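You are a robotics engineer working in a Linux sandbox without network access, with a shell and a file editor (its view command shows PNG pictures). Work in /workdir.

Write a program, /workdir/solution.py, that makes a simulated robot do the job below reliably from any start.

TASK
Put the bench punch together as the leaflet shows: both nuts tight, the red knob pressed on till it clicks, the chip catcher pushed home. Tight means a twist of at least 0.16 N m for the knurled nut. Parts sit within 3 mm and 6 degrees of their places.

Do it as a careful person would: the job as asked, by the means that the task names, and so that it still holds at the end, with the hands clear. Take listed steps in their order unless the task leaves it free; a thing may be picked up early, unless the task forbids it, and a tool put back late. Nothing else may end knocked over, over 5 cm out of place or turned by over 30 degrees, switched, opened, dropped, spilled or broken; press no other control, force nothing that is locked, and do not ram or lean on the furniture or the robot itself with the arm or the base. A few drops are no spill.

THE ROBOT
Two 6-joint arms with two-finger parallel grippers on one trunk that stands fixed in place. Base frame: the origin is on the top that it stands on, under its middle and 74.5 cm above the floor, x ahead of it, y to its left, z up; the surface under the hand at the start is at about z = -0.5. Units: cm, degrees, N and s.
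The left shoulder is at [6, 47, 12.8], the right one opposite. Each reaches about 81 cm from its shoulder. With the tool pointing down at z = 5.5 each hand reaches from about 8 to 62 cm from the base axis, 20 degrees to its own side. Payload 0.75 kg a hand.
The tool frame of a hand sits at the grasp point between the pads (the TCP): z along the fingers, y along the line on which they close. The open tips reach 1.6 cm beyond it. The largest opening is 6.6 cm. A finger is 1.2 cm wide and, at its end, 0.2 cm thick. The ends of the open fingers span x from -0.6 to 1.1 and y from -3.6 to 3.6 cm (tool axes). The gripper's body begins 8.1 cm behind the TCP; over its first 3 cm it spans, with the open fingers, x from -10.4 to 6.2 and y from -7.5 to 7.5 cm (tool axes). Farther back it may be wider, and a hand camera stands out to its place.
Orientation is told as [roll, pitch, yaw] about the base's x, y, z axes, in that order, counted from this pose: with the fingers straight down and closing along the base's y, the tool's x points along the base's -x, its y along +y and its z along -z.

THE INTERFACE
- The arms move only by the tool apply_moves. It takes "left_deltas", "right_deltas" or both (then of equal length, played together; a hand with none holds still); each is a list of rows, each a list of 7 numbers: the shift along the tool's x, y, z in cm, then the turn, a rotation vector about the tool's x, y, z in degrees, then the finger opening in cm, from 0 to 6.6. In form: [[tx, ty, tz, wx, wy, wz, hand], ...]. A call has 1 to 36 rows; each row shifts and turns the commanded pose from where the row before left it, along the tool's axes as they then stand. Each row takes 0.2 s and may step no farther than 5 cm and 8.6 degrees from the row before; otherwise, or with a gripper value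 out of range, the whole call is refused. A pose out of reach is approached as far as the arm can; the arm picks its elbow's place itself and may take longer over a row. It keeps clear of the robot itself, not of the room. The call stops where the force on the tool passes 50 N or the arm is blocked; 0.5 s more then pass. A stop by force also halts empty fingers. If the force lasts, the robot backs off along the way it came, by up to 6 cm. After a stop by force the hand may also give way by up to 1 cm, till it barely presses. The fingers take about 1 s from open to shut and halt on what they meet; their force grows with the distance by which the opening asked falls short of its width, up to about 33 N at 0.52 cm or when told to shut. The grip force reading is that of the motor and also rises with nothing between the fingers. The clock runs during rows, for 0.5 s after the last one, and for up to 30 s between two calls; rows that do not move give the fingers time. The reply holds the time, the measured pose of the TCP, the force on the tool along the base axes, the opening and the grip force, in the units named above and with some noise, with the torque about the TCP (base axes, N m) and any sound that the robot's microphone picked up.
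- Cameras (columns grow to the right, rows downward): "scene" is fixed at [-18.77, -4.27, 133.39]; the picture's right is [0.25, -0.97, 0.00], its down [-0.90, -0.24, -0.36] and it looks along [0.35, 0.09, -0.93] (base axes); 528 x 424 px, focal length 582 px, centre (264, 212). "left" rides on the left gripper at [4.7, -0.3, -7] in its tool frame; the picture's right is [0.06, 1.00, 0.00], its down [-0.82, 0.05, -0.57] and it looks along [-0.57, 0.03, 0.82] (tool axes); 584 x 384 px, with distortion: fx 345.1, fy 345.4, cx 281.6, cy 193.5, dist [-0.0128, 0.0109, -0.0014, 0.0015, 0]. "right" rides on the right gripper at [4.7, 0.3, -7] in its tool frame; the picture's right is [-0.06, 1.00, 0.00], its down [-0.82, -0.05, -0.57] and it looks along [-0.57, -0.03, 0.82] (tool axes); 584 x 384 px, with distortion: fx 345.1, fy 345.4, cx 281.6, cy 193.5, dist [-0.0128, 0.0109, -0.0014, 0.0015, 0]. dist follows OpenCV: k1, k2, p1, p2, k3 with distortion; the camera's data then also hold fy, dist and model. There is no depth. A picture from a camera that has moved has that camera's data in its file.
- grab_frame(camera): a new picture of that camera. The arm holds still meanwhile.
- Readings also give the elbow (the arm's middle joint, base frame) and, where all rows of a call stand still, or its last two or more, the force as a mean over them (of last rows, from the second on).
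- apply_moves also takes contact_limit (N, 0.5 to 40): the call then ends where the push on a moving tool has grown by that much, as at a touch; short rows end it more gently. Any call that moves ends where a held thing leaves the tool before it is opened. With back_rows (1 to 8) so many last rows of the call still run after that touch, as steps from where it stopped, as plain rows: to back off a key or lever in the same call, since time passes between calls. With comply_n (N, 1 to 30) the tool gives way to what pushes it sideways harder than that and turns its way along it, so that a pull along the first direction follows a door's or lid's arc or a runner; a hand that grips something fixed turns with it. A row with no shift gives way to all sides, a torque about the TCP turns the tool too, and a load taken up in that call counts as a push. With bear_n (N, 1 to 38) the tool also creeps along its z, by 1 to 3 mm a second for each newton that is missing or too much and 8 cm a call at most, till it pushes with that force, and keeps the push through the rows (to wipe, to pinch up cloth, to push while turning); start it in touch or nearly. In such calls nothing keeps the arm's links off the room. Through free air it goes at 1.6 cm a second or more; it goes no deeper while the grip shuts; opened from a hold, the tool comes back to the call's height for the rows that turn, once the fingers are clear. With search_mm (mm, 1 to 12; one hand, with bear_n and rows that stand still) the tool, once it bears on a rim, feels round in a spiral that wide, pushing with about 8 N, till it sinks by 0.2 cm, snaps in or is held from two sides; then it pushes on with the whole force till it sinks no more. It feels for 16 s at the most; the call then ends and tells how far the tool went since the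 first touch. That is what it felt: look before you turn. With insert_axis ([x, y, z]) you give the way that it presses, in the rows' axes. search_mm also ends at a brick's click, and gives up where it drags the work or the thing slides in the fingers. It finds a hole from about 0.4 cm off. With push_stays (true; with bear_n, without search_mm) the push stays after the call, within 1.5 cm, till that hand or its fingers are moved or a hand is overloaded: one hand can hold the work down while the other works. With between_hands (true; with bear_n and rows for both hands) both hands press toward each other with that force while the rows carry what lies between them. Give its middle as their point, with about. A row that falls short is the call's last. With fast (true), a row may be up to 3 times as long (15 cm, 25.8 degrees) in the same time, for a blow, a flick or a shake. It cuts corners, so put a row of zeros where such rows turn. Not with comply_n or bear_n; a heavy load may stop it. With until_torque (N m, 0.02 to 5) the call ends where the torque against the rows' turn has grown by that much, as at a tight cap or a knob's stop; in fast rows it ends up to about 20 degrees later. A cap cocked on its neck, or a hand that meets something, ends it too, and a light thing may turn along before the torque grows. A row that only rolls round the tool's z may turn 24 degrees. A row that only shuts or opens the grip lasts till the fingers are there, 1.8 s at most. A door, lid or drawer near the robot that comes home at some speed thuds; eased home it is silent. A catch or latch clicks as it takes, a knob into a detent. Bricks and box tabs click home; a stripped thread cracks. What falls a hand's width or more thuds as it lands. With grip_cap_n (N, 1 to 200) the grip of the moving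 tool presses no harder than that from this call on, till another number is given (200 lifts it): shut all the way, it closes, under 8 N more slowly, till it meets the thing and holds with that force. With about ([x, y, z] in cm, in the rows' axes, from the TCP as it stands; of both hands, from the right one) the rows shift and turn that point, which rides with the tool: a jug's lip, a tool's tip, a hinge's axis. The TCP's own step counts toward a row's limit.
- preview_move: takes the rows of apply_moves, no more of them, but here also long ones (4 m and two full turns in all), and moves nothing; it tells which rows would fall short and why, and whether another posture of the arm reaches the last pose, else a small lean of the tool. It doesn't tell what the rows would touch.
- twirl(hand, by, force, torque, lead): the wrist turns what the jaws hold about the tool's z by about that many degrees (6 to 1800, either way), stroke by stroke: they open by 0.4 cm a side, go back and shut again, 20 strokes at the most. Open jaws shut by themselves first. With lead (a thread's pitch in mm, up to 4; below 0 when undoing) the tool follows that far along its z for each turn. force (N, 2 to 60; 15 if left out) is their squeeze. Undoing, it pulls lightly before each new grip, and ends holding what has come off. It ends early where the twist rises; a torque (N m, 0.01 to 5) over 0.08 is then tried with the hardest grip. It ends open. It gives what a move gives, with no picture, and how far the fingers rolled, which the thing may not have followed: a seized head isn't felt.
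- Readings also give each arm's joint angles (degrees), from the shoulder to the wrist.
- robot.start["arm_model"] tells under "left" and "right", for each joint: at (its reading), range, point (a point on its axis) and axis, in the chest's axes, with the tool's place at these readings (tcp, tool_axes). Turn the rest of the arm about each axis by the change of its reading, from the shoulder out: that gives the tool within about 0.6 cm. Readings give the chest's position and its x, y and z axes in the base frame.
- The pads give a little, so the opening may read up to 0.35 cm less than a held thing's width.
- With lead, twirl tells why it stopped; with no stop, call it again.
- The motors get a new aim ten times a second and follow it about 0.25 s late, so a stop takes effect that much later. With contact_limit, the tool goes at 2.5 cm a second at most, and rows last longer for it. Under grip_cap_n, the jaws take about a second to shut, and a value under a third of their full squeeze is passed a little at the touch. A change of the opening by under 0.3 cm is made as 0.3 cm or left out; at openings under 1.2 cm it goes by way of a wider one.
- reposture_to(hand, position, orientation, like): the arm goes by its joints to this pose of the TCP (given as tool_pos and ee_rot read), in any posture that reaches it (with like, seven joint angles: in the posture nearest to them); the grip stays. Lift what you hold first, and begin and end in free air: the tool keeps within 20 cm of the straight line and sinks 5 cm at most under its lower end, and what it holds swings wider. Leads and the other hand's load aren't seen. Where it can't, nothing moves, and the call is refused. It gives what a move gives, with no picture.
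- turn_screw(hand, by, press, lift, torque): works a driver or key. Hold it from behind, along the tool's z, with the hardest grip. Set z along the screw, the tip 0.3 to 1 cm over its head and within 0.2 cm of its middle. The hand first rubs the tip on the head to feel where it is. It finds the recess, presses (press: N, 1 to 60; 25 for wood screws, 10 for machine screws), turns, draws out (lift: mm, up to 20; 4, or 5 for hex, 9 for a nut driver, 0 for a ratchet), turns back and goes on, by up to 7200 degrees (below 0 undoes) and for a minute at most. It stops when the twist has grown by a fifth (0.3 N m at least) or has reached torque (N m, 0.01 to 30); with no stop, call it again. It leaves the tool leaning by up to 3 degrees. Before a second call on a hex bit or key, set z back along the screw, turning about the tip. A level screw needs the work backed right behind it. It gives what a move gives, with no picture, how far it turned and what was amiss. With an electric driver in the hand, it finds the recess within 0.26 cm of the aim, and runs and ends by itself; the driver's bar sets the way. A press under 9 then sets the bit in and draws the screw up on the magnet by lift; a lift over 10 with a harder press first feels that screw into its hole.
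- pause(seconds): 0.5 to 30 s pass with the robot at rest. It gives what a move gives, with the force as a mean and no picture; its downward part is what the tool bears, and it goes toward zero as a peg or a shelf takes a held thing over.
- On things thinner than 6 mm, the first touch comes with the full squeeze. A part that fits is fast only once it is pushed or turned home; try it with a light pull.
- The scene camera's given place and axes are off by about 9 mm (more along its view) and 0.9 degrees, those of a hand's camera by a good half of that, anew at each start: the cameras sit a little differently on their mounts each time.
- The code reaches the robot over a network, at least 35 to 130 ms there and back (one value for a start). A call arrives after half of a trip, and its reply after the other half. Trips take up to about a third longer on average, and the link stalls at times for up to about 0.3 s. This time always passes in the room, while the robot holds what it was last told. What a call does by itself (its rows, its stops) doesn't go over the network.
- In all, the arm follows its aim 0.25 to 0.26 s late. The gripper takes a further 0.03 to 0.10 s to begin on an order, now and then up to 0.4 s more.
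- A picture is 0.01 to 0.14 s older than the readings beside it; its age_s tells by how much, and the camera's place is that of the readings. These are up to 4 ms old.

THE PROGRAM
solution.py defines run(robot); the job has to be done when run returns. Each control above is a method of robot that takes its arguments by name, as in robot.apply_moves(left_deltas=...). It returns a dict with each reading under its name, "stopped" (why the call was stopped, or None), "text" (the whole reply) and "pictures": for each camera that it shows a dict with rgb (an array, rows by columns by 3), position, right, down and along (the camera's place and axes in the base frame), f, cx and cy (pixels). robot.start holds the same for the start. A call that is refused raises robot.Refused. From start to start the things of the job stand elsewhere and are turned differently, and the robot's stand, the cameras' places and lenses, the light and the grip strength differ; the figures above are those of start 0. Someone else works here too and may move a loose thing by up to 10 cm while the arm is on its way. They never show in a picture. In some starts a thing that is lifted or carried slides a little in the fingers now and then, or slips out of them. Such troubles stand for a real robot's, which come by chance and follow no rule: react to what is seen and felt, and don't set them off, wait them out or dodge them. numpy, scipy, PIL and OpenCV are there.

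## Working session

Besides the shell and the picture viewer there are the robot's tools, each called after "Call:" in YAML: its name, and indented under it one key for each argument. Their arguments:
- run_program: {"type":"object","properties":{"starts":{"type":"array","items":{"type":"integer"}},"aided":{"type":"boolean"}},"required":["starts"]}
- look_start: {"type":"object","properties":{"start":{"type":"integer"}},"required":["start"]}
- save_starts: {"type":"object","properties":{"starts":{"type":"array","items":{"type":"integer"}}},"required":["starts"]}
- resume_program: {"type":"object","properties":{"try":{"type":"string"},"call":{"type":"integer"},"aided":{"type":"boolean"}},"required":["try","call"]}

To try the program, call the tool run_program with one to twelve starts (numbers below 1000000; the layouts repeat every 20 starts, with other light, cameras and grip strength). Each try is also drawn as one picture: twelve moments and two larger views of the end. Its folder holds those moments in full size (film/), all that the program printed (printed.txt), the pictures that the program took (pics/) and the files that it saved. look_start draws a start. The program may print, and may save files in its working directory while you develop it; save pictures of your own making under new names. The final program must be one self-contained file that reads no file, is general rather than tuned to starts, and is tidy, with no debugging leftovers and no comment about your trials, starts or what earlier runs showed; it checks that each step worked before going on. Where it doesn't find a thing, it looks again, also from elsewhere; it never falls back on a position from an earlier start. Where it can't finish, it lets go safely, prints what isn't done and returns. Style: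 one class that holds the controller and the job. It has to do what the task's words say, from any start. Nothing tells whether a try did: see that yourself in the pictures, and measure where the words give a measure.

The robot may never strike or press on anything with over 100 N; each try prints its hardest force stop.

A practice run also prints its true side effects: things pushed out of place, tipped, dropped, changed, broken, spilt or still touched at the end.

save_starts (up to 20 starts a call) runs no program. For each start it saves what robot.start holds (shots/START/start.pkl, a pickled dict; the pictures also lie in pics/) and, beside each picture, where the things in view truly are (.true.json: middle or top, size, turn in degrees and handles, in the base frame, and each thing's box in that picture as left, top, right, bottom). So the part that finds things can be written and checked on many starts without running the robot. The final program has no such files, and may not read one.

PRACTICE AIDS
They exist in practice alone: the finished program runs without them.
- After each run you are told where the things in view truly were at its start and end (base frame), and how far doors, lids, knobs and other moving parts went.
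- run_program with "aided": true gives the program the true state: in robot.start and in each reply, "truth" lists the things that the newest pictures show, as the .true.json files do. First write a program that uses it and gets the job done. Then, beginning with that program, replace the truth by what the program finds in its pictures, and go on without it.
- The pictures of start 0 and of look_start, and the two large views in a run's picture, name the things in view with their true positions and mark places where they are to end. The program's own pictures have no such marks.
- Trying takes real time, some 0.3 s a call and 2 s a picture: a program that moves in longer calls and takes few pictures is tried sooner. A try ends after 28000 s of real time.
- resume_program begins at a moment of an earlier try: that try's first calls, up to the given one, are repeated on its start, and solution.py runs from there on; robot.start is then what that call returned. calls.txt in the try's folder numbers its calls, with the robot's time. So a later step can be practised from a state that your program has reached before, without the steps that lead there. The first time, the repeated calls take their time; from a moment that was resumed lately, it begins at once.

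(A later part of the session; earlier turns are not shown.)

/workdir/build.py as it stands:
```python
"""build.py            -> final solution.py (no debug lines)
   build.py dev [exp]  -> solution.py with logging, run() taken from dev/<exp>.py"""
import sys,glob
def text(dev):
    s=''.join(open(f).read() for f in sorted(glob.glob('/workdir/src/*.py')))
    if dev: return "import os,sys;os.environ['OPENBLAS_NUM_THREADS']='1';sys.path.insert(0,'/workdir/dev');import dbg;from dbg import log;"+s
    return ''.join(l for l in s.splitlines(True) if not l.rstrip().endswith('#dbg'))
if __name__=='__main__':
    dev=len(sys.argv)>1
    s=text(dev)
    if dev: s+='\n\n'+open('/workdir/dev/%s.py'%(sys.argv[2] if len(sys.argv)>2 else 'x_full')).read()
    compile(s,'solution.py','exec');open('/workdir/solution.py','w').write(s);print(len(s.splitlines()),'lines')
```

Call:
resume_program:
  try: "052_start138"
  call: 333
  aided: true

```text
start 138: the program ran to its end; ended at 935 s after 81 calls; force stops 0; side effects: none; picture: runs/054_start138/film.png
truly, at the start (base frame, cm): bench punch base middle [28.0, -8.3, 5.1], turned -20.0 degrees; chip catcher middle [26.6, 34.3, 0.8], turned 6.0 degrees; guide block middle [44.3, 15.9, 1.7], turned 94.0 degrees; press bar middle [36.9, 23.7, 1.9], turned -93.0 degrees; die bush middle [40.6, -18.0, -0.1], turned 177.0 degrees; punch spring middle [23.6, -36.9, 1.1], turned -43.0 degrees; cutter pin middle [27.8, -21.8, 2.2], turned 78.0 degrees; die bush middle [35.1, -21.7, 0.7], turned 172.0 degrees; punch spring middle [27.3, -37.2, 1.1], turned -97.0 degrees; cutter pin middle [30.4, -30.0, 0.5], turned 42.0 degrees; knurled nut middle [23.2, -25.6, 0.6], turned -95.0 degrees; knurled nut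 middle [19.2, -31.5, 0.6], turned -61.0 degrees; palm knob middle [26.0, 25.1, 1.2], turned 68.0 degrees; punch parts board middle [31.8, -29.9, 0.9], turned -95.0 degrees; punch bar board middle [34.7, 23.8, 0.0], turned -93.0 degrees; punch leaflet middle [60.0, -8.4, 12.3], turned -93.0 degrees
truly, at the end (base frame, cm): bench punch base middle [28.7, -7.4, 5.1], turned -15.0 degrees; chip catcher middle [26.6, 34.3, 0.8], turned 6.0 degrees; guide block middle [28.6, -7.3, 4.6], turned 165.0 degrees; press bar middle [36.9, 23.7, 1.9], turned -93.0 degrees; cutter pin middle [24.8, -6.3, 6.2], turned 92.0 degrees; punch spring middle [24.7, -6.2, 6.3], turned -67.0 degrees; cutter pin middle [32.4, -8.3, 6.3], turned 140.0 degrees; knurled nut middle [23.2, -25.6, 0.6], turned -95.0 degrees; knurled nut middle [19.3, -31.5, 0.6], turned -61.0 degrees; palm knob middle [25.9, 25.1, 1.2], turned 68.0 degrees; punch parts board middle [31.9, -29.8, 0.9], turned -95.0 degrees; punch bar board middle [34.7, 23.8, 0.0], turned -93.0 degrees
```

```bash
cd /workdir; grep -v preview_move runs/054_start138/log.txt | cut -c1-180; python3 build.py dev x_full
```

```text
 337   800    2 inspect pin 2 pin 0.80 17.39 tilt 81.20 [29.19 -27.86 0.02] [-0.01 0.02 -0.01]
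 361   804    8 plan pin 13.14 r1:5.5 r10:4.2 r40:2.9 r49:1.8 [11.06 -22.03]
 363   819    8   before grip 0.79 113.52 [-0.00 0.01 0.01 0.01 0.01 -0.01]
 367   826    8     sneak 3 [0.01 0.00 0.02] [-0.04 0.00 -0.04 0.07 -0.07 0.06]
 368   827    8   gripped pin 0.44 0.60
 370   830    8   in hand pin 0.80 44.55 True [-0.00 0.00 -0.01 0.06 -0.46 -0.15]
 373   841    8   in hand pin 0.71 38.40 True [0.11 -0.01 -0.04 -0.03 -2.15 0.06]
 381   855    9 inspect pin 2 pin 0.80 16.65 tilt 81.31 [13.16 -23.06 -0.78] [0.05 -0.01 -0.54]
 382   861   12 plan pin 2.47 r41:2.6 r40:1.1 [32.12 -8.37]
 384   870   12   before grip 0.72 123.14 [0.04 0.07 0.00 0.08 -0.06 -0.02]
 388   876   12     sneak 3 [0.09 0.05 0.12] [0.05 -0.05 -0.10 0.21 -0.27 -0.05]
 389   878   12   gripped pin 1.52 1.69
 391   881   12   in hand pin 0.84 96.44 True [-0.03 0.01 0.06 -0.12 -0.37 0.04]
 394   890   13   in hand pin 0.88 102.83 True [0.02 0.01 -0.03 0.13 -0.08 -0.05]
 394   890   13   base 0.59 139.44 True [0.08 0.01 0.06 -0.04 -0.10 -0.30]
 398   898   13     sneak 3 [-0.12 0.03 -0.05] [0.10 -0.08 0.31 0.42 0.41 0.79]
 399   902   13   down 2.70 [-0.12 0.01 2.72]
 403   908   13     sneak 3 [-0.04 -0.19 -0.18] [-0.01 -0.00 0.14 -0.75 -0.29 -0.51]
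 403   908   13   hover 0 [0.01 -0.23 0.22]
 404   912   13   down 0.70 [0.00 0.02 0.97]
 405   914   13   down 0.30 [-0.06 0.14 0.46]
 406   914   13   in hand pin 0.78 47.37 True [0.00 0.00 -0.01 0.04 0.03 -0.01]
 406   914   14   base 0.62 215.63 True [0.00 0.13 0.06 0.38 -0.44 -0.55]
 406   914   14   seen [-0.03 0.08 -1.06] TRUE [-4.05 0.07 7.10]t0 y92 [3.90 0.10 7.60]t1 y150 base [0.11 -0.52 0.18]
 407   916   14   slide -0.35 [0.08 0.29 0.20]
 413   928   15   base 0.62 701.82 True [-0.06 -0.09 0.07 -0.25 0.02 0.81]
 413   928   15   trace 8:0.2 10:0.1 11:0.1 9:0.2 8:0.2
 413   928   15 confirm pin 0.68 8.06 0.17 [-0.00 0.00 0.05 -0.41 -3.98 0.01] TRUE [-4.05 0.12 7.10]t0 y92 [3.81 0.02 7.20]t4 y140 base [0.19 -0.45 0.18]
 413   928   15 DONE 6 pin
2002 lines
```

Call:
run_program:
  starts: [141,142,144,145,148,149,150,151,152,155,157,158]
  aided: true

```text
start 141: the program ran to its end; ended at 1973 s after 963 calls; force stops 0; side effects: none; picture: runs/055_start141/film.png
truly, at the start (base frame, cm): bench punch base middle [26.3, 1.4, 5.0], turned -33.0 degrees; chip catcher middle [22.2, 42.1, 0.7], turned -142.0 degrees; guide block middle [46.1, 35.6, 1.2], turned -82.0 degrees; press bar middle [36.8, 33.5, 1.9], turned -93.0 degrees; die bush middle [26.0, -12.4, 0.0], turned -5.0 degrees; punch spring middle [30.5, -17.1, 1.0], turned 34.0 degrees; cutter pin middle [39.1, -15.9, 2.2], turned 150.0 degrees; die bush middle [39.0, -24.7, 0.7], turned -88.0 degrees; punch spring middle [14.5, -14.5, -0.2], turned -95.0 degrees; cutter pin middle [28.9, -30.1, 2.2], turned -131.0 degrees; knurled nut middle [17.6, -20.0, 0.5], turned 89.0 degrees; knurled nut middle [21.1, -29.9, 0.5], turned -54.0 degrees; palm knob middle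 [27.6, 24.2, 1.2], turned -58.0 degrees; punch parts board middle [29.3, -22.9, 0.8], turned -95.0 degrees; punch bar board middle [32.4, 29.5, -0.1], turned -95.0 degrees; punch leaflet middle [57.5, -0.3, 12.3], turned -92.0 degrees
truly, at the end (base frame, cm): bench punch base middle [26.3, 1.3, 5.0], turned -33.0 degrees; chip catcher middle [25.0, -0.5, 0.6], turned -33.0 degrees; guide block middle [26.3, 1.4, 4.5], turned -33.0 degrees; press bar middle [26.3, 1.3, 9.6], turned -33.0 degrees; punch spring middle [23.0, 3.6, 6.2], turned 44.0 degrees; knurled nut middle [17.8, 6.9, 10.5], turned 100.0 degrees; knurled nut middle [34.8, -4.3, 10.5], turned -42.0 degrees; palm knob middle [26.3, 1.3, 11.1], turned -76.0 degrees; punch bar board middle [32.4, 29.5, -0.1], turned -95.0 degrees; punch parts board middle [29.3, -22.9, 0.8], turned -95.0 degrees
The bench punch is together.

start 142: the program ran to its end; ended at 2038 s after 1350 calls; force stops 0; side effects: none; picture: runs/055_start142/film.png
truly, at the start (base frame, cm): bench punch base middle [28.4, 2.4, 5.8], turned -77.0 degrees; chip catcher middle [25.2, 33.8, 1.5], turned 97.0 degrees; guide block middle [43.2, 41.3, 2.3], turned -89.0 degrees; press bar middle [32.6, 34.7, 2.3], turned -83.0 degrees; die bush middle [41.1, -15.3, 1.5], turned 71.0 degrees; punch spring middle [21.2, -14.4, 1.8], turned -4.0 degrees; cutter pin middle [20.6, -17.6, 3.0], turned 96.0 degrees; die bush middle [36.5, -11.6, 0.8], turned -5.0 degrees; punch spring middle [24.5, -25.6, 1.8], turned -54.0 degrees; cutter pin middle [38.0, -22.8, 3.0], turned 158.0 degrees; knurled nut middle [26.5, -12.9, 1.0], turned 56.0 degrees; knurled nut middle [17.8, -28.9, 0.9], turned -32.0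 degrees; palm knob middle [25.8, 24.4, 2.0], turned 176.0 degrees; punch parts board middle [32.5, -22.5, 1.6], turned -94.0 degrees; punch bar board middle [34.1, 31.5, 0.7], turned -83.0 degrees; punch leaflet middle [60.3, 1.2, 13.1], turned -91.0 degrees
truly, at the end (base frame, cm): bench punch base middle [28.4, 2.7, 5.8], turned -76.0 degrees; chip catcher middle [26.2, 2.2, 1.4], turned -76.0 degrees; guide block middle [28.4, 2.7, 5.3], turned 104.0 degrees; press bar middle [28.4, 2.6, 10.4], turned -76.0 degrees; die bush middle [27.5, 6.5, 3.3], turned 27.0 degrees; punch spring middle [27.5, 6.5, 7.0], turned 37.0 degrees; cutter pin middle [27.5, 6.5, 7.0], turned 104.0 degrees; die bush middle [29.4, -1.3, 3.3], turned -144.0 degrees; punch spring middle [29.5, -1.2, 7.0], turned -44.0 degrees; cutter pin middle [29.4, -1.2, 7.0], turned -173.0 degrees; knurled nut middle [26.0, 12.6, 11.3], turned 97.0 degrees; knurled nut middle [30.8, -7.2, 11.3], turned -147.0 degrees; palm knob middle [28.4, 2.6, 11.9], turned 161.0 degrees; punch bar board middle [34.5, 31.4, 0.7], turned -83.0 degrees; punch parts board middle [32.5, -22.5, 1.6], turned -94.0 degrees
The bench punch is together.

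start 144: the program ran to its end; ended at 1716 s after 781 calls; force stops 0; side effects: none; picture: runs/055_start144/film.png
truly, at the start (base frame, cm): bench punch base middle [26.2, -4.3, 5.6], turned 159.0 degrees; chip catcher middle [19.9, 27.2, 1.3], turned -78.0 degrees; guide block middle [46.1, 26.7, 1.9], turned -122.0 degrees; press bar middle [33.8, 18.7, 2.5], turned -92.0 degrees; die bush middle [18.0, -24.4, 1.3], turned 108.0 degrees; punch spring middle [23.1, -34.9, 1.6], turned -49.0 degrees; cutter pin middle [35.6, -24.5, 2.8], turned 120.0 degrees; die bush middle [31.0, -40.3, 1.3], turned 169.0 degrees; punch spring middle [36.2, -32.7, 1.6], turned 0.0 degrees; cutter pin middle [27.8, -33.3, 2.8], turned -122.0 degrees; knurled nut middle [21.7, -39.6, 1.1], turned -86.0 degrees; knurled nut middle [28.3, -23.4, 0.8], turned 158.0 degrees; palm knob middle [23.1, 13.6, 1.8], turned -137.0 degrees; punch bar board middle [31.6, 18.8, 0.5], turned -92.0 degrees; punch leaflet middle [55.8, -9.2, 12.9], turned -92.0 degrees; punch parts board middle [29.8, -32.6, 1.4], turned -92.0 degrees
truly, at the end (base frame, cm): bench punch base middle [26.2, -4.4, 5.6], turned 159.0 degrees; chip catcher middle [27.0, -2.3, 1.2], turned 159.0 degrees; guide block middle [26.2, -4.4, 5.1], turned 159.0 degrees; press bar middle [26.2, -4.4, 10.2], turned -21.0 degrees; die bush middle [29.9, -5.9, 3.1], turned 118.0 degrees; punch spring middle [22.4, -3.0, 6.8], turned -10.0 degrees; cutter pin middle [29.9, -5.9, 6.8], turned 144.0 degrees; punch spring middle [29.9, -5.8, 6.8], turned 54.0 degrees; cutter pin middle [22.4, -3.0, 6.8], turned -85.0 degrees; knurled nut middle [16.7, -0.7, 11.1], turned -31.0 degrees; knurled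 nut middle [35.7, -8.1, 11.1], turned -59.0 degrees; palm knob middle [26.2, -4.4, 11.7], turned -127.0 degrees; punch parts board middle [29.8, -32.6, 1.4], turned -92.0 degrees; punch bar board middle [31.6, 18.8, 0.5], turned -92.0 degrees
The bench punch is together.

start 145: the program ran to its end; ended at 1952 s after 960 calls; force stops 0; side effects: none; picture: runs/055_start145/film.png
truly, at the start (base frame, cm): bench punch base middle [23.1, -2.7, 5.7], turned -176.0 degrees; chip catcher middle [20.6, 33.3, 1.5], turned 6.0 degrees; guide block middle [40.3, 21.2, 2.5], turned -99.0 degrees; press bar middle [32.8, 22.4, 2.6], turned -99.0 degrees; die bush middle [11.6, -20.0, 0.8], turned -95.0 degrees; punch spring middle [25.9, -35.6, 1.8], turned -62.0 degrees; cutter pin middle [23.3, -22.4, 2.9], turned 121.0 degrees; die bush middle [29.8, -22.4, 1.4], turned 117.0 degrees; punch spring middle [17.8, -26.4, 1.8], turned -116.0 degrees; cutter pin middle [36.5, -32.7, 2.9], turned -95.0 degrees; knurled nut middle [18.9, -31.1, 1.3], turned -35.0 degrees; knurled nut middle [35.6, -19.2, 1.0], turned 174.0 degrees; palm knob middle [18.8, 14.9, 1.9], turned -29.0 degrees; punch parts board middle [27.3, -28.4, 1.6], turned -95.0 degrees; punch leaflet middle [54.7, -7.2, 13.0], turned -94.0 degrees; punch bar board middle [30.7, 22.7, 0.7], turned -99.0 degrees
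truly, at the end (base frame, cm): bench punch base middle [23.1, -2.8, 5.7], turned -176.0 degrees; chip catcher middle [23.0, -0.5, 1.3], turned -176.0 degrees; guide block middle [23.1, -2.8, 5.3], turned 4.0 degrees; press bar middle [23.0, -2.8, 10.3], turned -176.0 degrees; die bush middle [19.2, -3.1, 3.2], turned -154.0 degrees; punch spring middle [19.1, -3.0, 6.9], turned -14.0 degrees; cutter pin middle [27.0, -2.5, 6.9], turned 121.0 degrees; die bush middle [27.2, -2.5, 3.2], turned 161.0 degrees; punch spring middle [26.9, -2.5, 6.9], turned -111.0 degrees; cutter pin middle [19.1, -3.1, 6.9], turned -61.0 degrees; knurled nut middle [33.3, -2.1, 11.2], turned 3.0 degrees; knurled nut middle [12.9, -3.5, 11.2], turned -17.0 degrees; palm knob middle [23.0, -2.8, 11.8], turned -40.0 degrees; punch parts board middle [27.3, -28.4, 1.6], turned -95.0 degrees; punch bar board middle [30.7, 22.7, 0.7], turned -99.0 degrees
The bench punch is together.

start 148: the program ran to its end; ended at 1660 s after 846 calls; force stops 0; side effects: none; picture: runs/055_start148/film.png
truly, at the start (base frame, cm): bench punch base middle [22.8, -3.9, 5.3], turned 36.0 degrees; chip catcher middle [19.4, 30.6, 1.0], turned -149.0 degrees; guide block middle [39.8, 30.2, 1.8], turned -107.0 degrees; press bar middle [30.3, 23.1, 2.2], turned -97.0 degrees; die bush middle [16.0, -24.1, 1.0], turned -97.0 degrees; punch spring middle [25.7, -24.9, 1.3], turned -97.0 degrees; cutter pin middle [24.3, -21.1, 2.5], turned 31.0 degrees; die bush middle [19.8, -35.3, 1.0], turned -160.0 degrees; punch spring middle [27.6, -29.3, 1.3], turned -79.0 degrees; cutter pin middle [30.1, -37.1, 0.5], turned -12.0 degrees; knurled nut middle [12.1, -20.0, 0.8],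 turned -46.0 degrees; knurled nut middle [8.9, -31.3, 0.8], turned 24.0 degrees; punch bar board middle [28.1, 23.3, 0.2], turned -97.0 degrees; punch leaflet middle [49.5, -6.6, 12.6], turned -97.0 degrees; punch parts board middle [21.8, -28.0, 1.1], turned -97.0 degrees
truly, at the end (base frame, cm): bench punch base middle [22.8, -3.9, 5.3], turned 36.0 degrees; chip catcher middle [24.2, -5.7, 0.9], turned 36.0 degrees; guide block middle [22.8, -3.8, 4.8], turned 36.0 degrees; press bar middle [22.8, -3.9, 9.8], turned -144.0 degrees; punch spring middle [19.7, -6.2, 6.5], turned -102.0 degrees; die bush middle [26.0, -1.5, 2.8], turned -76.0 degrees; punch spring middle [26.0, -1.5, 6.5], turned -10.0 degrees; cutter pin middle [26.1, -1.4, 6.4], turned 176.0 degrees; knurled nut middle [14.6, -9.9, 10.8], turned -33.0 degrees; knurled nut middle [31.1, 2.1, 10.8], turned 165.0 degrees; palm knob middle [22.8, -3.9, 11.4], turned 50.0 degrees; punch parts board middle [21.8, -28.0, 1.1], turned -97.0 degrees; punch bar board middle [28.1, 23.3, 0.2], turned -97.0 degrees
The bench punch is together.

start 149: the program ran to its end; ended at 1793 s after 915 calls; force stops 0; side effects: none; picture: runs/055_start149/film.png
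truly, at the start (base frame, cm): bench punch base middle [33.1, -1.0, 5.0], turned -180.0 degrees; chip catcher middle [23.9, 27.3, 0.8], turned 91.0 degrees; guide block middle [42.0, 26.5, 1.8], turned -87.0 degrees; press bar middle [34.4, 26.2, 1.9], turned -87.0 degrees; die bush middle [25.0, -34.7, 0.7], turned -153.0 degrees; punch spring middle [29.8, -16.1, -0.1], turned -179.0 degrees; cutter pin middle [29.5, -22.7, 2.2], turned -9.0 degrees; die bush middle [35.0, -19.3, 0.7], turned 87.0 degrees; punch spring middle [38.0, -26.2, 1.1], turned 137.0 degrees; cutter pin middle [40.0, -10.9, 1.4], turned 48.0 degrees; knurled nut middle [20.1, -21.8, 0.1], turned -28.0 degrees; knurled nut middle [21.6, -28.0, 0.6], turned 82.0 degrees; palm knob middle [21.4, 13.9, 1.2], turned -8.0 degrees; punch parts board middle [34.5, -26.3, 0.9], turned -87.0 degrees; punch bar board middle [32.2, 26.1, 0.0], turned -87.0 degrees; punch leaflet middle [59.2, -2.5, 12.3], turned -86.0 degrees
truly, at the end (base frame, cm): bench punch base middle [31.1, -3.8, 5.0], turned 167.0 degrees; chip catcher middle [31.6, -1.6, 0.7], turned 167.0 degrees; guide block middle [31.1, -3.8, 4.6], turned -12.0 degrees; press bar middle [31.1, -3.8, 9.6], turned -13.0 degrees; knurled nut middle [41.0, -6.0, 10.5], turned -98.0 degrees; knurled nut middle [21.1, -1.6, 10.5], turned 105.0 degrees; palm knob middle [31.1, -3.8, 11.1], turned 9.0 degrees; punch parts board middle [34.5, -26.3, 0.9], turned -87.0 degrees; punch bar board middle [32.2, 26.1, 0.0], turned -87.0 degrees
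The bench punch is together.

start 150: the program ran to its end; ended at 1718 s after 839 calls; force stops 0; side effects: none; picture: runs/055_start150/film.png
truly, at the start (base frame, cm): bench punch base middle [31.6, -4.4, 5.7], turned -15.0 degrees; chip catcher middle [21.1, 31.7, 1.4], turned -85.0 degrees; guide block middle [48.1, 31.4, 1.3], turned 64.0 degrees; press bar middle [36.2, 24.7, 2.6], turned -88.0 degrees; die bush middle [29.2, -17.0, 0.7], turned -175.0 degrees; punch spring middle [43.8, -19.9, 1.7], turned -142.0 degrees; cutter pin middle [23.8, -23.9, 2.9], turned 132.0 degrees; die bush middle [38.1, -29.0, 1.4], turned 14.0 degrees; punch spring middle [20.0, -30.9, 0.6], turned 93.0 degrees; cutter pin middle [45.3, -35.1, 2.9], turned 152.0 degrees; knurled nut middle [21.3, -34.6, 0.7], turned -27.0 degrees; knurled nut middle [26.7, -31.6, 1.2], turned -88.0 degrees; palm knob middle [24.2, 14.7, 1.9], turned 3.0 degrees; punch bar board middle [34.0, 24.6, 0.6], turned -88.0 degrees; punch parts board middle [35.6, -27.8, 1.5], turned -88.0 degrees; punch leaflet middle [61.1, -4.1, 13.0], turned -89.0 degrees
truly, at the end (base frame, cm): bench punch base middle [31.6, -4.5, 5.7], turned -14.0 degrees; chip catcher middle [31.0, -6.6, 1.3], turned -14.0 degrees; guide block middle [31.5, -4.4, 5.2], turned 166.0 degrees; press bar middle [31.6, -4.4, 10.3], turned -14.0 degrees; die bush middle [27.6, -3.4, 3.2], turned 113.0 degrees; punch spring middle [27.6, -3.3, 6.9], turned -140.0 degrees; cutter pin middle [27.7, -3.4, 6.9], turned 147.0 degrees; die bush middle [35.4, -5.5, 3.2], turned 30.0 degrees; punch spring middle [35.4, -5.3, 6.9], turned 146.0 degrees; cutter pin middle [35.4, -5.3, 6.9], turned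 -163.0 degrees; knurled nut middle [41.4, -7.0, 11.2], turned 4.0 degrees; knurled nut middle [21.7, -1.9, 11.2], turned -37.0 degrees; palm knob middle [31.6, -4.4, 11.8], turned 5.0 degrees; punch parts board middle [35.6, -27.8, 1.5], turned -88.0 degrees; punch bar board middle [33.9, 24.6, 0.6], turned -88.0 degrees
The bench punch is together.

start 151: the program ran to its end; ended at 1881 s after 1096 calls; force stops 0; side effects: none; picture: runs/055_start151/film.png
truly, at the start (base frame, cm): bench punch base middle [25.1, 3.7, 5.0], turned -178.0 degrees; chip catcher middle [15.3, 30.4, 0.7], turned 13.0 degrees; guide block middle [34.0, 23.5, 1.7], turned -92.0 degrees; press bar middle [26.4, 23.7, 1.9], turned -92.0 degrees; die bush middle [16.3, -20.4, 0.7], turned -171.0 degrees; cutter pin middle [34.0, -27.1, 2.2], turned 101.0 degrees; punch spring middle [9.9, -33.6, -0.2], turned 91.0 degrees; cutter pin middle [33.4, -22.3, 2.2], turned 162.0 degrees; knurled nut middle [11.2, -27.2, 0.1], turned -106.0 degrees; knurled nut middle [27.2, -19.8, 0.5], turned -21.0 degrees; palm knob middle [20.0, 19.7, 1.2], turned 144.0 degrees; punch leaflet middle [51.1, -5.1, 12.3], turned -89.0 degrees; punch bar board middle [24.2, 23.8, -0.1], turned -92.0 degrees; punch parts board middle [25.5, -27.9, 0.8], turned -89.0 degrees
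truly, at the end (base frame, cm): bench punch base middle [25.0, 3.3, 5.0], turned -177.0 degrees; chip catcher middle [24.9, 5.6, 0.6], turned -177.0 degrees; guide block middle [25.0, 3.3, 4.5], turned 3.0 degrees; press bar middle [25.0, 3.3, 9.6], turned 3.0 degrees; knurled nut middle [14.8, 2.8, 10.5], turned 157.0 degrees; knurled nut middle [35.2, 3.8, 10.5], turned 19.0 degrees; palm knob middle [25.0, 3.3, 11.1], turned 133.0 degrees; punch parts board middle [25.5, -27.9, 0.8], turned -89.0 degrees; punch bar board middle [24.2, 23.7, -0.1], turned -92.0 degrees
The bench punch is together.

start 152: the program ran to its end; ended at 1951 s after 884 calls; force stops 0; side effects: none; picture: runs/055_start152/film.png
truly, at the start (base frame, cm): bench punch base middle [28.9, -7.0, 5.4], turned -137.0 degrees; chip catcher middle [27.7, 23.5, 1.1], turned -2.0 degrees; guide block middle [43.7, 23.1, 2.1], turned -96.0 degrees; press bar middle [36.9, 21.5, 2.3], turned -95.0 degrees; die bush middle [25.9, -21.9, 1.1], turned -161.0 degrees; punch spring middle [27.0, -30.2, 1.4], turned -167.0 degrees; cutter pin middle [33.5, -23.7, 2.6], turned -98.0 degrees; die bush middle [31.0, -38.1, 1.1], turned -33.0 degrees; punch spring middle [19.8, -30.1, 1.4], turned 120.0 degrees; cutter pin middle [19.6, -21.8, 2.6], turned 31.0 degrees; knurled nut middle [23.0, -36.8, 0.9], turned -104.0 degrees; knurled nut middle [18.7, -35.2, 0.9], turned -4.0 degrees; palm knob middle [26.4, 37.9, 1.1], turned 152.0 degrees; punch parts board middle [30.4, -30.4, 1.2], turned -96.0 degrees; punch bar board middle [34.7, 21.7, 0.3], turned -95.0 degrees; punch leaflet middle [58.1, -16.0, 12.7], turned -98.0 degrees
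truly, at the end (base frame, cm): bench punch base middle [28.8, -6.1, 5.4], turned -131.0 degrees; chip catcher middle [27.1, -4.6, 1.0], turned -131.0 degrees; guide block middle [28.8, -6.0, 4.9], turned 49.0 degrees; press bar middle [28.8, -6.2, 9.9], turned 49.0 degrees; knurled nut middle [22.1, -13.8, 10.9], turned -68.0 degrees; knurled nut middle [35.5, 1.7, 10.9], turned -4.0 degrees; palm knob middle [28.8, -6.2, 11.5], turned -4.0 degrees; punch parts board middle [30.5, -30.4, 1.2], turned -96.0 degrees; punch bar board middle [34.7, 21.7, 0.3], turned -95.0 degrees
The bench punch is together.

start 155: the program ran to its end; ended at 1754 s after 788 calls; force stops 0; side effects: none; picture: runs/055_start155/film.png
truly, at the start (base frame, cm): bench punch base middle [28.5, 3.1, 5.3], turned 178.0 degrees; chip catcher middle [23.9, 34.1, 1.1], turned -25.0 degrees; guide block middle [42.0, 29.5, 2.1], turned -90.0 degrees; press bar middle [34.4, 29.5, 2.2], turned -90.0 degrees; die bush middle [37.4, -14.9, 1.0], turned 87.0 degrees; punch spring middle [22.9, -20.6, 1.4], turned -83.0 degrees; cutter pin middle [37.6, -20.8, 2.5], turned -39.0 degrees; die bush middle [18.9, -20.8, 1.0], turned 23.0 degrees; punch spring middle [34.2, -29.3, 1.4], turned 6.0 degrees; knurled nut middle [29.6, -13.9, 0.5], turned 15.0 degrees; knurled nut middle [18.1, -27.1, 0.4], turned -30.0 degrees; palm knob middle [25.2, 15.8, 1.1], turned -12.0 degrees; punch parts board middle [32.3, -23.0, 1.2], turned -90.0 degrees; punch bar board middle [32.2, 29.5, 0.3], turned -90.0 degrees; punch leaflet middle [57.2, 1.5, 12.6], turned -90.0 degrees
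truly, at the end (base frame, cm): bench punch base middle [28.3, 3.6, 5.3], turned 179.0 degrees; chip catcher middle [28.3, 5.8, 1.0], turned 179.0 degrees; guide block middle [28.3, 3.6, 4.9], turned -1.0 degrees; press bar middle [28.2, 3.6, 9.9], turned -1.0 degrees; die bush middle [32.2, 3.5, 2.8], turned 133.0 degrees; punch spring middle [32.3, 3.6, 6.5], turned -81.0 degrees; cutter pin middle [32.3, 3.5, 6.5], turned -22.0 degrees; die bush middle [24.3, 3.6, 2.8], turned 67.0 degrees; punch spring middle [24.4, 3.7, 6.5], turned 53.0 degrees; cutter pin middle [24.3, 3.7, 6.5], turned 69.0 degrees; knurled nut middle [38.5, 3.5, 10.8], turned -23.0 degrees; knurled nut middle [18.1, 3.7, 10.8], turned -154.0 degrees; palm knob middle [28.2, 3.6, 11.4], turned -88.0 degrees; punch bar board middle [32.2, 29.5, 0.3], turned -90.0 degrees; punch parts board middle [32.3, -23.0, 1.2], turned -90.0 degrees
The bench punch is together.

start 157: the program ran to its end; ended at 1647 s after 786 calls; force stops 0; side effects: none; picture: runs/055_start157/film.png
truly, at the start (base frame, cm): bench punch base middle [26.0, -9.0, 5.2], turned -8.0 degrees; chip catcher middle [24.9, 33.6, 1.0], turned -7.0 degrees; guide block middle [45.7, 25.4, 2.0], turned -94.0 degrees; press bar middle [38.1, 25.9, 2.1], turned -94.0 degrees; die bush middle [26.4, -22.1, 1.0], turned -166.0 degrees; punch spring middle [34.5, -23.8, 1.3], turned -96.0 degrees; cutter pin middle [37.7, -34.8, 2.4], turned 127.0 degrees; die bush middle [35.4, -20.3, 0.9], turned 128.0 degrees; punch spring middle [29.2, -18.5, 1.3], turned -39.0 degrees; cutter pin middle [38.7, -27.8, 2.4], turned -150.0 degrees; knurled nut middle [32.1, -34.8, 0.8], turned 147.0 degrees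; knurled nut middle [16.8, -20.8, 0.3], turned 20.0 degrees; palm knob middle [31.0, 17.8, 1.4], turned 8.0 degrees; punch parts board middle [30.7, -27.0, 1.1], turned -96.0 degrees; punch bar board middle [35.9, 26.1, 0.2], turned -94.0 degrees; punch leaflet middle [58.8, -7.9, 12.5], turned -96.0 degrees
truly, at the end (base frame, cm): bench punch base middle [26.0, -9.0, 5.2], turned -8.0 degrees; chip catcher middle [25.7, -11.3, 0.8], turned -8.0 degrees; guide block middle [26.0, -9.1, 4.8], turned 172.0 degrees; press bar middle [26.0, -9.0, 9.8], turned 172.0 degrees; die bush middle [22.0, -8.4, 2.7], turned -72.0 degrees; punch spring middle [30.0, -9.7, 6.5], turned -87.0 degrees; cutter pin middle [29.9, -9.6, 6.4], turned 168.0 degrees; die bush middle [30.0, -9.7, 2.7], turned 161.0 degrees; punch spring middle [22.1, -8.5, 6.5], turned -14.0 degrees; cutter pin middle [22.1, -8.4, 6.4], turned -114.0 degrees; knurled nut middle [36.1, -10.5, 10.7], turned -159.0 degrees; knurled nut middle [15.9, -7.6, 10.7], turned -60.0 degrees; palm knob middle [26.0, -9.0, 11.3], turned 0.0 degrees; punch parts board middle [30.7, -27.0, 1.1], turned -96.0 degrees; punch bar board middle [35.9, 26.1, 0.2], turned -94.0 degrees
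The bench punch is together.

start 158: the program ran to its end; ended at 1805 s after 846 calls; force stops 1, the hardest at 50 N; side effects: none; picture: runs/055_start158/film.png
truly, at the start (base frame, cm): bench punch base middle [28.0, -8.3, 5.1], turned -20.0 degrees; chip catcher middle [26.6, 34.3, 0.8], turned 6.0 degrees; guide block middle [44.3, 15.9, 1.7], turned 94.0 degrees; press bar middle [36.9, 23.6, 1.9], turned -93.0 degrees; die bush middle [40.6, -18.9, 0.1], turned 175.0 degrees; punch spring middle [23.6, -36.9, 1.1], turned -43.0 degrees; cutter pin middle [27.8, -21.8, 2.2], turned 78.0 degrees; die bush middle [35.1, -21.7, 0.7], turned 172.0 degrees; punch spring middle [27.3, -37.2, 1.1], turned -97.0 degrees; cutter pin middle [30.5, -30.0, 0.5], turned 48.0 degrees; knurled nut middle [23.2, -25.6, 0.6], turned -95.0 degrees; knurled nut middle [19.2, -31.5, 0.6], turned -61.0 degrees; palm knob middle [26.0, 25.1, 1.2], turned 68.0 degrees; punch parts board middle [31.8, -29.9, 0.9], turned -95.0 degrees; punch bar board middle [34.7, 23.8, 0.0], turned -93.0 degrees; punch leaflet middle [60.0, -8.4, 12.3], turned -93.0 degrees
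truly, at the end (base frame, cm): bench punch base middle [27.9, -8.3, 5.1], turned -18.0 degrees; chip catcher middle [27.2, -10.5, 0.6], turned -18.0 degrees; guide block middle [27.9, -8.2, 4.6], turned -18.0 degrees; press bar middle [27.9, -8.4, 9.6], turned 162.0 degrees; punch spring middle [24.2, -7.0, 6.3], turned -54.0 degrees; knurled nut middle [18.2, -5.2, 10.5], turned -60.0 degrees; knurled nut middle [37.6, -11.4, 10.5], turned -64.0 degrees; palm knob middle [27.9, -8.4, 11.1], turned 52.0 degrees; punch parts board middle [31.9, -29.7, 0.9], turned -95.0 degrees; punch bar board middle [34.7, 23.8, 0.0], turned -93.0 degrees
The bench punch is together.
```

```bash
cd /workdir; cp -r src tmp/src_055; python3 build.py; cp solution.py tmp/final_055.py; for d in runs/055_*; do echo "== $d"; grep -E "TROUBLE|WIND|GAVE|drawn out|Traceback" $d/log.txt | cut -c1-160; grep ">>" $d/log.txt | grep -v preview_move | grep -v -i "torque" | cut -c1-170; done
```

```text
1962 lines
== runs/055_start141
 476  1040  157 TROUBLE 7 the bar sticks
 861  1781  186   >> apply_moves None heard: snap
== runs/055_start142
 198   447   79 TROUBLE 3 the spring is no longer where it was seen
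1045  1444  134 TROUBLE 8 the nut did not come tight
 286   625   93   >> apply_moves None the right tool went since the first touch: [-0.24, 0.08, -0.37]
 287   642   93   >> apply_moves stopped in row 3 (right hand): the force on the tool changed by as much as was asked; the commanded pose now lies on the row's line, as f
1281  1884  154   >> apply_moves None heard: snap
1338  2006  161   >> apply_moves stopped in row 6 (left hand): the arm was blocked; the commanded pose is now the measured one stops so far: 1 / stopped in row 6 (left ha
1339  2008  161   >> apply_moves None stops so far: 1
1341  2010  161   >> apply_moves None stops so far: 1
1342  2012  161   >> apply_moves None stops so far: 1
1343  2015  161   >> apply_moves None stops so far: 1
1344  2016  161   >> apply_moves None stops so far: 1
1345  2018  161   >> apply_moves None stops so far: 1
1346  2024  161   >> apply_moves None stops so far: 1
1348  2026  161   >> apply_moves None stops so far: 1
1350  2030  163   >> apply_moves None stops so far: 1
== runs/055_start144
 715  1554  127   >> apply_moves None heard: snap
== runs/055_start145
 309   664   96 TROUBLE 5 the right hand met something
 894  1802  158 TROUBLE 11 the catcher has slipped
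 276   585   91   >> apply_moves None the right tool went since the first touch: [-0.01, 0.0, -0.39]
 277   602   91   >> apply_moves stopped in row 3 (right hand): the force on the tool changed by as much as was asked; the commanded pose now lies on the row's line, as f
 873  1752  154   >> apply_moves None heard: snap
 893  1799  158   >> apply_moves stopped in row 12 (left hand): the held thing left the tool; the commanded pose is now the measured one stopped in row 12 (left hand): th
== runs/055_start148
 698  1425  131   >> apply_moves stopped in row 3 (left hand): it sank and bears again, or is held from two sides; the commanded pose is now the measured one the left too
 710  1451  132   >> apply_moves None heard: snap
== runs/055_start149
 196   306   72 TROUBLE 1 the bush is no longer where it was seen
 343   633   98   >> apply_moves None the right tool went since the first touch: [0.02, -0.93, -0.39]
 344   650   98   >> apply_moves stopped in row 2 (right hand): the force on the tool changed by as much as was asked; the commanded pose now lies on the row's line, as f
 848  1638  148   >> apply_moves None heard: snap
== runs/055_start150
 147   313   80   >> apply_moves stopped in row 3 (right hand): it sank and bears again, or is held from two sides; the commanded pose is now the measured one the right t
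 272   570   95   >> apply_moves stopped in row 3 (right hand): it sank and bears again, or is held from two sides; the commanded pose is now the measured one the right t
 747  1518  142   >> apply_moves None heard: snap
== runs/055_start151
 284   510   88 drawn out spring [-2.43 1.76 -0.00] TRUE [-4.01 -0.20 7.20]t0 y-86 base [-0.34 0.09 -0.05]
 203   438   83   >> apply_moves stopped in row 3 (right hand): it sank and bears again, or is held from two sides; the commanded pose is now the measured one the right t
 478   636  101   >> apply_moves None the right tool went since the first touch: [0.0, -0.57, -0.41]
 479   653  101   >> apply_moves stopped in row 3 (right hand): the force on the tool changed by as much as was asked; the commanded pose now lies on the row's line, as f
1026  1725  150   >> apply_moves None heard: snap
== runs/055_start152
 268   579   79   >> apply_moves None the right tool went since the first touch: [-0.02, -0.05, -0.41]
 269   596   79   >> apply_moves stopped in row 3 (right hand): the force on the tool changed by as much as was asked; the commanded pose now lies on the row's line, as f
 305   673   84   >> apply_moves None the right tool went since the first touch: [-0.3, -0.5, -0.41]
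 306   690   84   >> apply_moves stopped in row 3 (right hand): the force on the tool changed by as much as was asked; the commanded pose now lies on the row's line, as f
 348   791   92   >> apply_moves stopped in row 3 (right hand): it sank and bears again, or is held from two sides; the commanded pose is now the measured one the right t
 816  1786  135   >> apply_moves None heard: snap
== runs/055_start155
 412   932  107   >> apply_moves stopped in row 3 (left hand): it sank and bears again, or is held from two sides; the commanded pose is now the measured one the left too
 564  1259  115   >> apply_moves stopped in row 3 (right hand): it sank and bears again, or is held from two sides; the commanded pose is now the measured one the right t
 723  1605  125   >> apply_moves None heard: snap
== runs/055_start157
 204   434   72   >> apply_moves None the right tool went since the first touch: [0.14, -0.58, -0.38]
 205   451   72   >> apply_moves stopped in row 3 (right hand): the force on the tool changed by as much as was asked; the commanded pose now lies on the row's line, as f
 241   518   77   >> apply_moves None the right tool went since the first touch: [0.08, -0.24, -0.36]
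 242   534   77   >> apply_moves stopped in row 2 (right hand): the force on the tool changed by as much as was asked; the commanded pose now lies on the row's line, as f
 703  1462  122   >> apply_moves None heard: snap
== runs/055_start158
 692  1485  143 TROUBLE 10 the knob is no longer where it was seen
 218   482   89   >> apply_moves stopped in row 3 (right hand): it sank and bears again, or is held from two sides; the commanded pose is now the measured one the right t
 741  1587  151   >> apply_moves stopped in row 3 (left hand): it sank and bears again, or is held from two sides; the commanded pose is now the measured one the left too
 754  1614  152   >> apply_moves None heard: snap
 834  1775  161   >> apply_moves stopped in row 6 (right hand): the force on the tool passed its limit at 50 N (the readings are from after the stop); the commanded pose 
 835  1777  161   >> apply_moves None stops so far: 1, the hardest at 50 N
 837  1779  161   >> apply_moves None stops so far: 1, the hardest at 50 N
 838  1781  161   >> apply_moves None stops so far: 1, the hardest at 50 N
 839  1784  161   >> apply_moves None stops so far: 1, the hardest at 50 N
 840  1785  161   >> apply_moves None stops so far: 1, the hardest at 50 N
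 841  1788  161   >> apply_moves None stops so far: 1, the hardest at 50 N
 842  1794  161   >> apply_moves None stops so far: 1, the hardest at 50 N
 844  1796  161   >> apply_moves None stops so far: 1, the hardest at 50 N
 846  1798  163   >> apply_moves None stops so far: 1, the hardest at 50 N
```

```bash
cd /workdir && for d in runs/055_*; do echo -n "$d: "; awk '$4=="twist"{t=$5} $4=="DONE" && $6=="nut"{printf "%s ", t}' $d/log.txt; echo; done
```

```text
runs/055_start141: 0.57 0.42 
runs/055_start142: 0.40 0.43 
runs/055_start144: 0.51 0.58 
runs/055_start145: 0.44 0.39 
runs/055_start148: 0.52 0.44 
runs/055_start149: 0.43 0.44 
runs/055_start150: 0.45 0.44 
runs/055_start151: 0.38 0.36 
runs/055_start152: 0.56 0.50 
runs/055_start155: 0.43 0.43 
runs/055_start157: 0.40 0.43 
runs/055_start158: 0.43 0.70 
```

```bash
cd /workdir && awk '$1>=640 && $1<=1130' runs/055_start142/log.txt | grep -E "stroke|TROUBLE|DONE|plan|confirm|back|gripped" | cut -c1-150 | tail -75; awk '$1>=600 && $1<=1130 && $4=="twist"{printf "%s:%s ", $1,$5}' runs/055_start142/log.txt
```

```text
 763   992  126   gripped nut 2.58 2.64
 778  1036  129 plan nut 0.35 l1:1.5 l0:0.1 [26.11 12.55]
 785  1051  129   gripped nut 2.41 2.64
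 799  1078  131   stroke [-0.04 -0.02 0.73] TRUE [-10.21 0.00 12.20]t0 y-66 base [-0.06 -0.09 -0.05]
 801  1083  131   back [0.19 -0.11 -0.14] 0.76
 805  1090  131   back [-0.09 0.01 -0.03] 0.18
 806  1091  131   gripped nut 2.55 2.64
 811  1108  131   stroke [-0.07 0.00 0.63] TRUE [-10.21 0.00 12.10]t0 y-30 base [-0.06 -0.09 -0.05]
 813  1113  131   back [-0.01 -0.00 -0.02] 0.26
 814  1114  131   gripped nut 2.60 2.64
 819  1131  132   stroke [-0.07 0.01 0.50] TRUE [-10.21 0.00 12.00]t0 y3 base [-0.06 -0.09 -0.05]
 821  1136  132   back [-0.13 0.01 -0.04] 0.34
 822  1137  132   gripped nut 2.55 2.64
 827  1150  132   stroke [-0.07 -0.02 0.40] TRUE [-10.19 0.10 11.80]t0 y34 base [-0.16 -0.09 -0.05]
 829  1155  132   back [-0.07 0.09 -0.08] 0.40
 830  1156  132   gripped nut 2.41 2.64
 835  1169  132   stroke [-0.10 -0.01 0.30] TRUE [-10.19 0.10 11.70]t0 y69 base [-0.16 -0.09 -0.05]
 838  1176  132   back [-0.27 0.31 1.34] 0.85
 842  1182  132   back [0.00 0.07 -0.15] 0.17
 843  1184  132   gripped nut 2.56 2.64
 848  1199  132   stroke [-0.11 -0.02 0.20] TRUE [-10.21 0.00 11.60]t0 y104 base [-0.16 0.01 -0.05]
 851  1206  132   back [-0.01 0.13 1.73] 0.40
 855  1212  132   back [-0.07 0.01 -0.01] 0.16
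 856  1214  132   gripped nut 2.60 2.64
 861  1228  132   stroke [-0.15 -0.02 0.09] TRUE [-10.21 0.00 11.50]t0 y137 base [-0.16 0.01 -0.05]
 864  1235  132   back [-0.04 0.21 1.62] 0.50
 868  1241  132   back [0.10 0.12 -0.14] 0.41
 869  1243  132   gripped nut 2.55 2.64
 883  1257  133   stroke [-0.16 -0.04 0.04] TRUE [-10.19 0.10 11.50]t0 y105 base [-0.16 0.01 -0.05]
 886  1261  133   back [-0.05 0.29 1.06] 0.73
 890  1267  133   back [-0.02 0.03 -0.05] 0.34
 891  1269  133   gripped nut 2.60 2.64
 905  1282  133   stroke [-0.18 -0.03 0.05] TRUE [-10.19 0.10 11.50]t0 y104 base [-0.16 0.01 -0.05]
 908  1286  133   back [-0.13 0.28 0.94] 0.64
 912  1292  133   back [-0.07 0.01 0.07] 0.26
 913  1294  133   gripped nut 2.60 2.64
 927  1307  133   stroke [-0.16 -0.04 0.04] TRUE [-10.19 0.10 11.50]t0 y105 base [-0.16 0.01 -0.05]
 930  1310  133   back [-0.14 0.35 1.25] 1.00
 934  1317  133   back [-0.06 0.08 -0.14] 0.22
 935  1318  133   gripped nut 2.60 2.64
 949  1332  133   stroke [-0.15 -0.03 0.04] TRUE [-10.21 0.00 11.50]t0 y111 base [-0.16 0.01 -0.05]
 952  1335  133   back [-0.10 0.45 0.97] 1.07
 956  1342  133   back [-0.02 0.03 -0.07] 0.22
 957  1343  133   gripped nut 2.58 2.64
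 971  1356  134   stroke [-0.16 -0.05 0.04] TRUE [-10.21 0.00 11.50]t0 y114 base [-0.16 0.01 -0.05]
 974  1360  134   back [-0.12 0.26 1.00] 0.90
 978  1367  134   back [-0.02 0.00 -0.16] 0.30
 979  1368  134   gripped nut 2.56 2.64
 993  1382  134   stroke [-0.19 -0.05 0.03] TRUE [-10.21 0.00 11.50]t0 y115 base [-0.16 0.01 -0.05]
 996  1386  134   back [-0.14 0.21 0.89] 1.01
1000  1392  134   back [-0.03 0.04 -0.21] 0.10
1001  1394  134   gripped nut 2.56 2.64
1015  1407  134   stroke [-0.20 -0.03 0.03] TRUE [-10.21 0.00 11.50]t0 y114 base [-0.16 0.01 -0.05]
1018  1411  134   back [-0.16 0.26 0.98] 0.67
1022  1418  134   back [0.01 0.07 -0.03] 0.22
1023  1419  134   gripped nut 2.56 2.64
1037  1432  134   stroke [-0.20 -0.04 0.06] TRUE [-10.21 0.00 11.50]t0 y115 base [-0.16 0.01 -0.05]
1040  1436  134   back [-0.19 0.36 0.95] 0.99
1044  1442  134   back [-0.10 0.06 -0.28] 0.48
1045  1444  134   gripped nut 2.56 2.64
1045  1444  134 TROUBLE 8 the nut did not come tight
1053  1457  138 confirm nut 0.85 15.16 0.07 [0.00 0.01 0.07 -0.68 -0.42 -0.00] TRUE [-10.21 0.06 11.50]t0 y115 base [-0.12 -0.13 -0.05]
1061  1478  138   gripped nut 2.58 2.64
1076  1492  139   stroke [-0.04 0.08 -0.01] TRUE [-10.19 0.14 11.50]t0 y97 base [-0.10 -0.14 -0.05]
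1079  1497  139   back [-0.09 0.16 1.06] 0.40
1083  1504  139   back [0.06 0.03 -0.03] 0.08
1084  1505  139   gripped nut 2.56 2.64
1098  1518  139   stroke [-0.04 0.06 0.00] TRUE [-10.19 0.14 11.50]t0 y97 base [-0.10 -0.14 -0.05]
1101  1522  139   back [-0.12 0.31 1.18] 0.68
1105  1529  139   back [0.01 0.07 -0.21] 0.35
1106  1530  139   gripped nut 2.56 2.64
1113  1538  139   stroke [-0.03 0.09 -0.00] TRUE [-10.19 0.14 11.50]t0 y97 base [-0.10 -0.14 -0.05]
1119  1549  141 confirm nut 0.90 16.84 0.09 [-0.01 0.08 0.06 0.74 -0.50 -0.00] TRUE [-10.19 0.15 11.50]t0 y97 base [-0.13 -0.15 -0.05]
1119  1549  141 DONE 8 nut
1127  1567  144 plan nut 1.45 r42:2.6 r0:0.1 [31.07 -7.02]
873:0.19 874:0.33 875:0.34 876:0.35 877:0.34 878:0.34 879:0.38 880:0.32 881:0.36 895:-0.02 896:0.31 897:0.33 898:0.30 899:0.32 900:0.32 901:0.32 902:0.32 903:0.30 917:-0.07 918:0.28 919:0.35 920:0.35 921:0.31 922:0.31 923:0.32 924:0.32 925:0.28 939:0.05 940:0.28 941:0.27 942:0.24 943:0.27 944:0.27 945:0.29 946:0.25 947:0.23 961:-0.06 962:0.09 963:0.22 964:0.18 965:0.17 966:0.10 967:0.14 968:0.26 969:0.22 983:-0.07 984:0.15 985:0.16 986:0.19 987:0.22 988:0.19 989:0.21 990:0.19 991:0.29 1005:0.05 1006:0.20 1007:0.17 1008:0.20 1009:0.23 1010:0.23 1011:0.25 1012:0.20 1013:0.22 1027:-0.07 1028:0.17 1029:0.17 1030:0.17 1031:0.23 1032:0.19 1033:0.25 1034:0.22 1035:0.22 1066:0.27 1067:0.40 1068:0.40 1069:0.39 1070:0.36 1071:0.39 1072:0.36 1073:0.43 1074:0.47 1088:0.15 1089:0.33 1090:0.36 1091:0.40 1092:0.39 1093:0.42 1094:0.41 1095:0.40 1096:0.37 1110:0.13 1111:0.40 
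```

```bash
cd /workdir && grep -E "drive|slid |helper|confirm catcher" runs/055_start158/log.txt | cut -c1-160; grep -E "drive|slid |helper|confirm catcher" runs/055_start142/log.txt | cut -c1-160
```

```text
 813  1740  161   helper 0 [-0.04 3.79 3.65]
 822  1756  161   drive 0 0.59 [0.20 -0.06 0.03] [-6.80 -11.60 5.50] [0.00 -0.07 -0.02] [2.10 -0.50 29.70]
 823  1758  161   drive 0 0.23 [0.17 -0.05 0.00] [-6.40 -12.10 8.50] [0.00 -0.07 -0.03] [0.80 1.90 31.30]
 824  1760  161   drive 0 5.12 [0.22 -0.07 -0.17] [-3.70 -7.80 10.80] [-0.00 -0.00 0.00] [0.30 1.70 29.10]
 825  1761  161   drive 0 4.99 [0.16 -0.05 -0.16] [-11.20 -20.10 11.30] [-0.01 -0.00 0.00] [0.70 0.30 31.00]
 826  1763  161   drive 3 4.83 [0.12 -0.03 -0.14] [-12.10 -24.00 14.40] [-0.01 0.01 0.01] [0.30 7.00 31.70]
 827  1765  161   drive 6 4.32 [0.09 -0.03 -0.10] [-7.70 -18.70 9.00] [-0.02 0.01 0.02] [5.30 5.50 34.40]
 828  1766  161   drive 6 4.15 [0.08 -0.02 -0.09] [-13.60 -26.20 12.30] [-0.02 0.01 0.01] [4.50 6.00 32.80]
 829  1768  161   drive 9 3.47 [0.07 -0.02 -0.03] [-7.20 -15.00 1.90] [-0.01 -0.00 0.02] [3.10 13.00 33.40]
 830  1770  161   drive 9 2.75 [0.10 -0.03 0.02] [-9.20 -17.70 4.30] [-0.01 -0.00 0.03] [4.00 11.00 33.30]
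 831  1772  161   drive 9 2.04 [0.10 -0.03 0.05] [-7.20 -16.20 4.40] [-0.01 -0.00 0.03] [4.00 11.80 32.20]
 832  1774  161   drive 9 1.10 [0.10 -0.03 0.06] [-7.40 -13.90 1.80] [-0.01 -0.00 0.03] [4.30 12.10 32.80]
 833  1775  161   drive 9 1.05 [0.08 -0.03 0.07] [-19.10 -36.30 18.40] [-0.01 0.00 0.02] [3.30 12.60 31.50]
 834  1777  161   drive 12 0.90 [0.17 -0.05 0.06] [-3.10 -1.90 5.20] [-0.01 0.27 0.08] [-2.20 5.30 4.20]
 836  1779  161   slid [0.16 -0.21 0.02 -0.71 0.05 0.07] TRUE [-0.04 -2.31 1.50]t1 y-18 base [0.11 -0.31 0.10]
 845  1798  163 confirm catcher 0.69 39.86 0.11 [-0.02 0.05 -0.10 -0.04 -0.06 0.18] TRUE [-0.05 -2.31 1.50]t1 y-18 base [0.13 -0.42 0.10]
1312  1962  160   helper 0 [3.45 3.92 3.68]
1321  1978  160   drive 0 0.51 [0.02 -0.09 0.12] [0.30 -8.00 2.80] [0.02 -0.01 0.01] [3.70 -0.10 31.90]
1322  1980  160   drive 0 0.43 [0.02 -0.07 0.11] [-2.20 -1.20 1.60] [0.02 -0.01 0.01] [0.10 -3.60 31.90]
1323  1982  161   drive 3 0.42 [0.01 -0.06 0.10] [-3.60 -9.00 2.50] [0.03 -0.02 0.00] [8.10 3.50 30.40]
1325  1985  161   drive 0 5.66 [-0.00 0.01 -0.10] [-1.30 3.80 -0.90] [0.00 0.00 -0.01] [3.20 1.10 30.80]
1326  1987  161   drive 3 5.66 [-0.01 0.02 -0.10] [-6.80 1.30 -4.00] [0.01 -0.01 -0.02] [9.40 6.60 31.70]
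1327  1989  161   drive 6 5.65 [-0.01 0.03 -0.09] [-9.40 -1.10 -2.30] [0.02 -0.01 -0.03] [10.60 4.40 30.30]
1328  1990  161   drive 9 5.65 [-0.01 0.03 -0.09] [-11.50 -3.30 -2.90] [0.03 -0.01 -0.03] [13.20 4.40 30.00]
1329  1992  161   drive 12 5.56 [-0.02 0.08 -0.04] [-14.60 -5.00 -3.50] [0.03 -0.02 -0.03] [15.90 5.30 30.20]
1330  1994  161   drive 15 4.71 [-0.02 0.08 -0.10] [-14.60 -6.20 -4.20] [0.04 -0.03 -0.03] [17.70 5.30 29.90]
1331  1996  161   drive 15 3.77 [-0.01 0.05 -0.14] [-14.30 -13.60 -3.40] [0.04 -0.03 -0.03] [18.00 5.80 29.30]
1332  1998  161   drive 15 2.95 [-0.01 0.03 -0.12] [-14.20 -14.00 -3.00] [0.04 -0.03 -0.03] [18.10 5.90 30.40]
1333  1999  161   drive 15 2.20 [-0.00 0.00 -0.11] [-14.40 -11.60 -3.60] [0.04 -0.03 -0.03] [17.50 4.90 29.30]
1334  2001  161   drive 15 1.52 [0.00 -0.01 -0.12] [-14.40 -11.50 -3.40] [0.04 -0.03 -0.03] [18.00 4.80 30.60]
1335  2003  161   drive 15 0.84 [0.00 -0.01 -0.09] [-14.50 -13.70 -3.80] [0.04 -0.03 -0.03] [17.70 4.20 29.90]
1336  2005  161   drive 15 0.47 [-0.00 0.00 -0.08] [-16.00 -12.40 -3.90] [0.05 -0.03 -0.03] [17.00 4.50 30.40]
1337  2006  161   drive 15 0.47 [-0.00 0.00 -0.08] [-15.00 -10.40 -1.70] [0.04 -0.04 -0.04] [17.80 4.50 29.90]
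1338  2008  161   drive 18 0.48 [0.00 -0.01 -0.11] [0.50 -0.60 -0.50] [-0.01 -0.03 -0.01] [5.10 5.30 3.60]
1340  2010  161   slid [0.03 0.24 -0.09 0.31 0.33 -0.58] TRUE [-0.05 -2.26 1.60]t1 y-76 base [-0.06 -0.17 -0.05]
1349  2030  162 confirm catcher 0.64 34.81 0.10 [-0.02 0.10 -0.02 -0.06 0.03 -0.36] TRUE [-0.04 -2.26 1.60]t1 y-76 base [-0.08 -0.13 -0.05]
```

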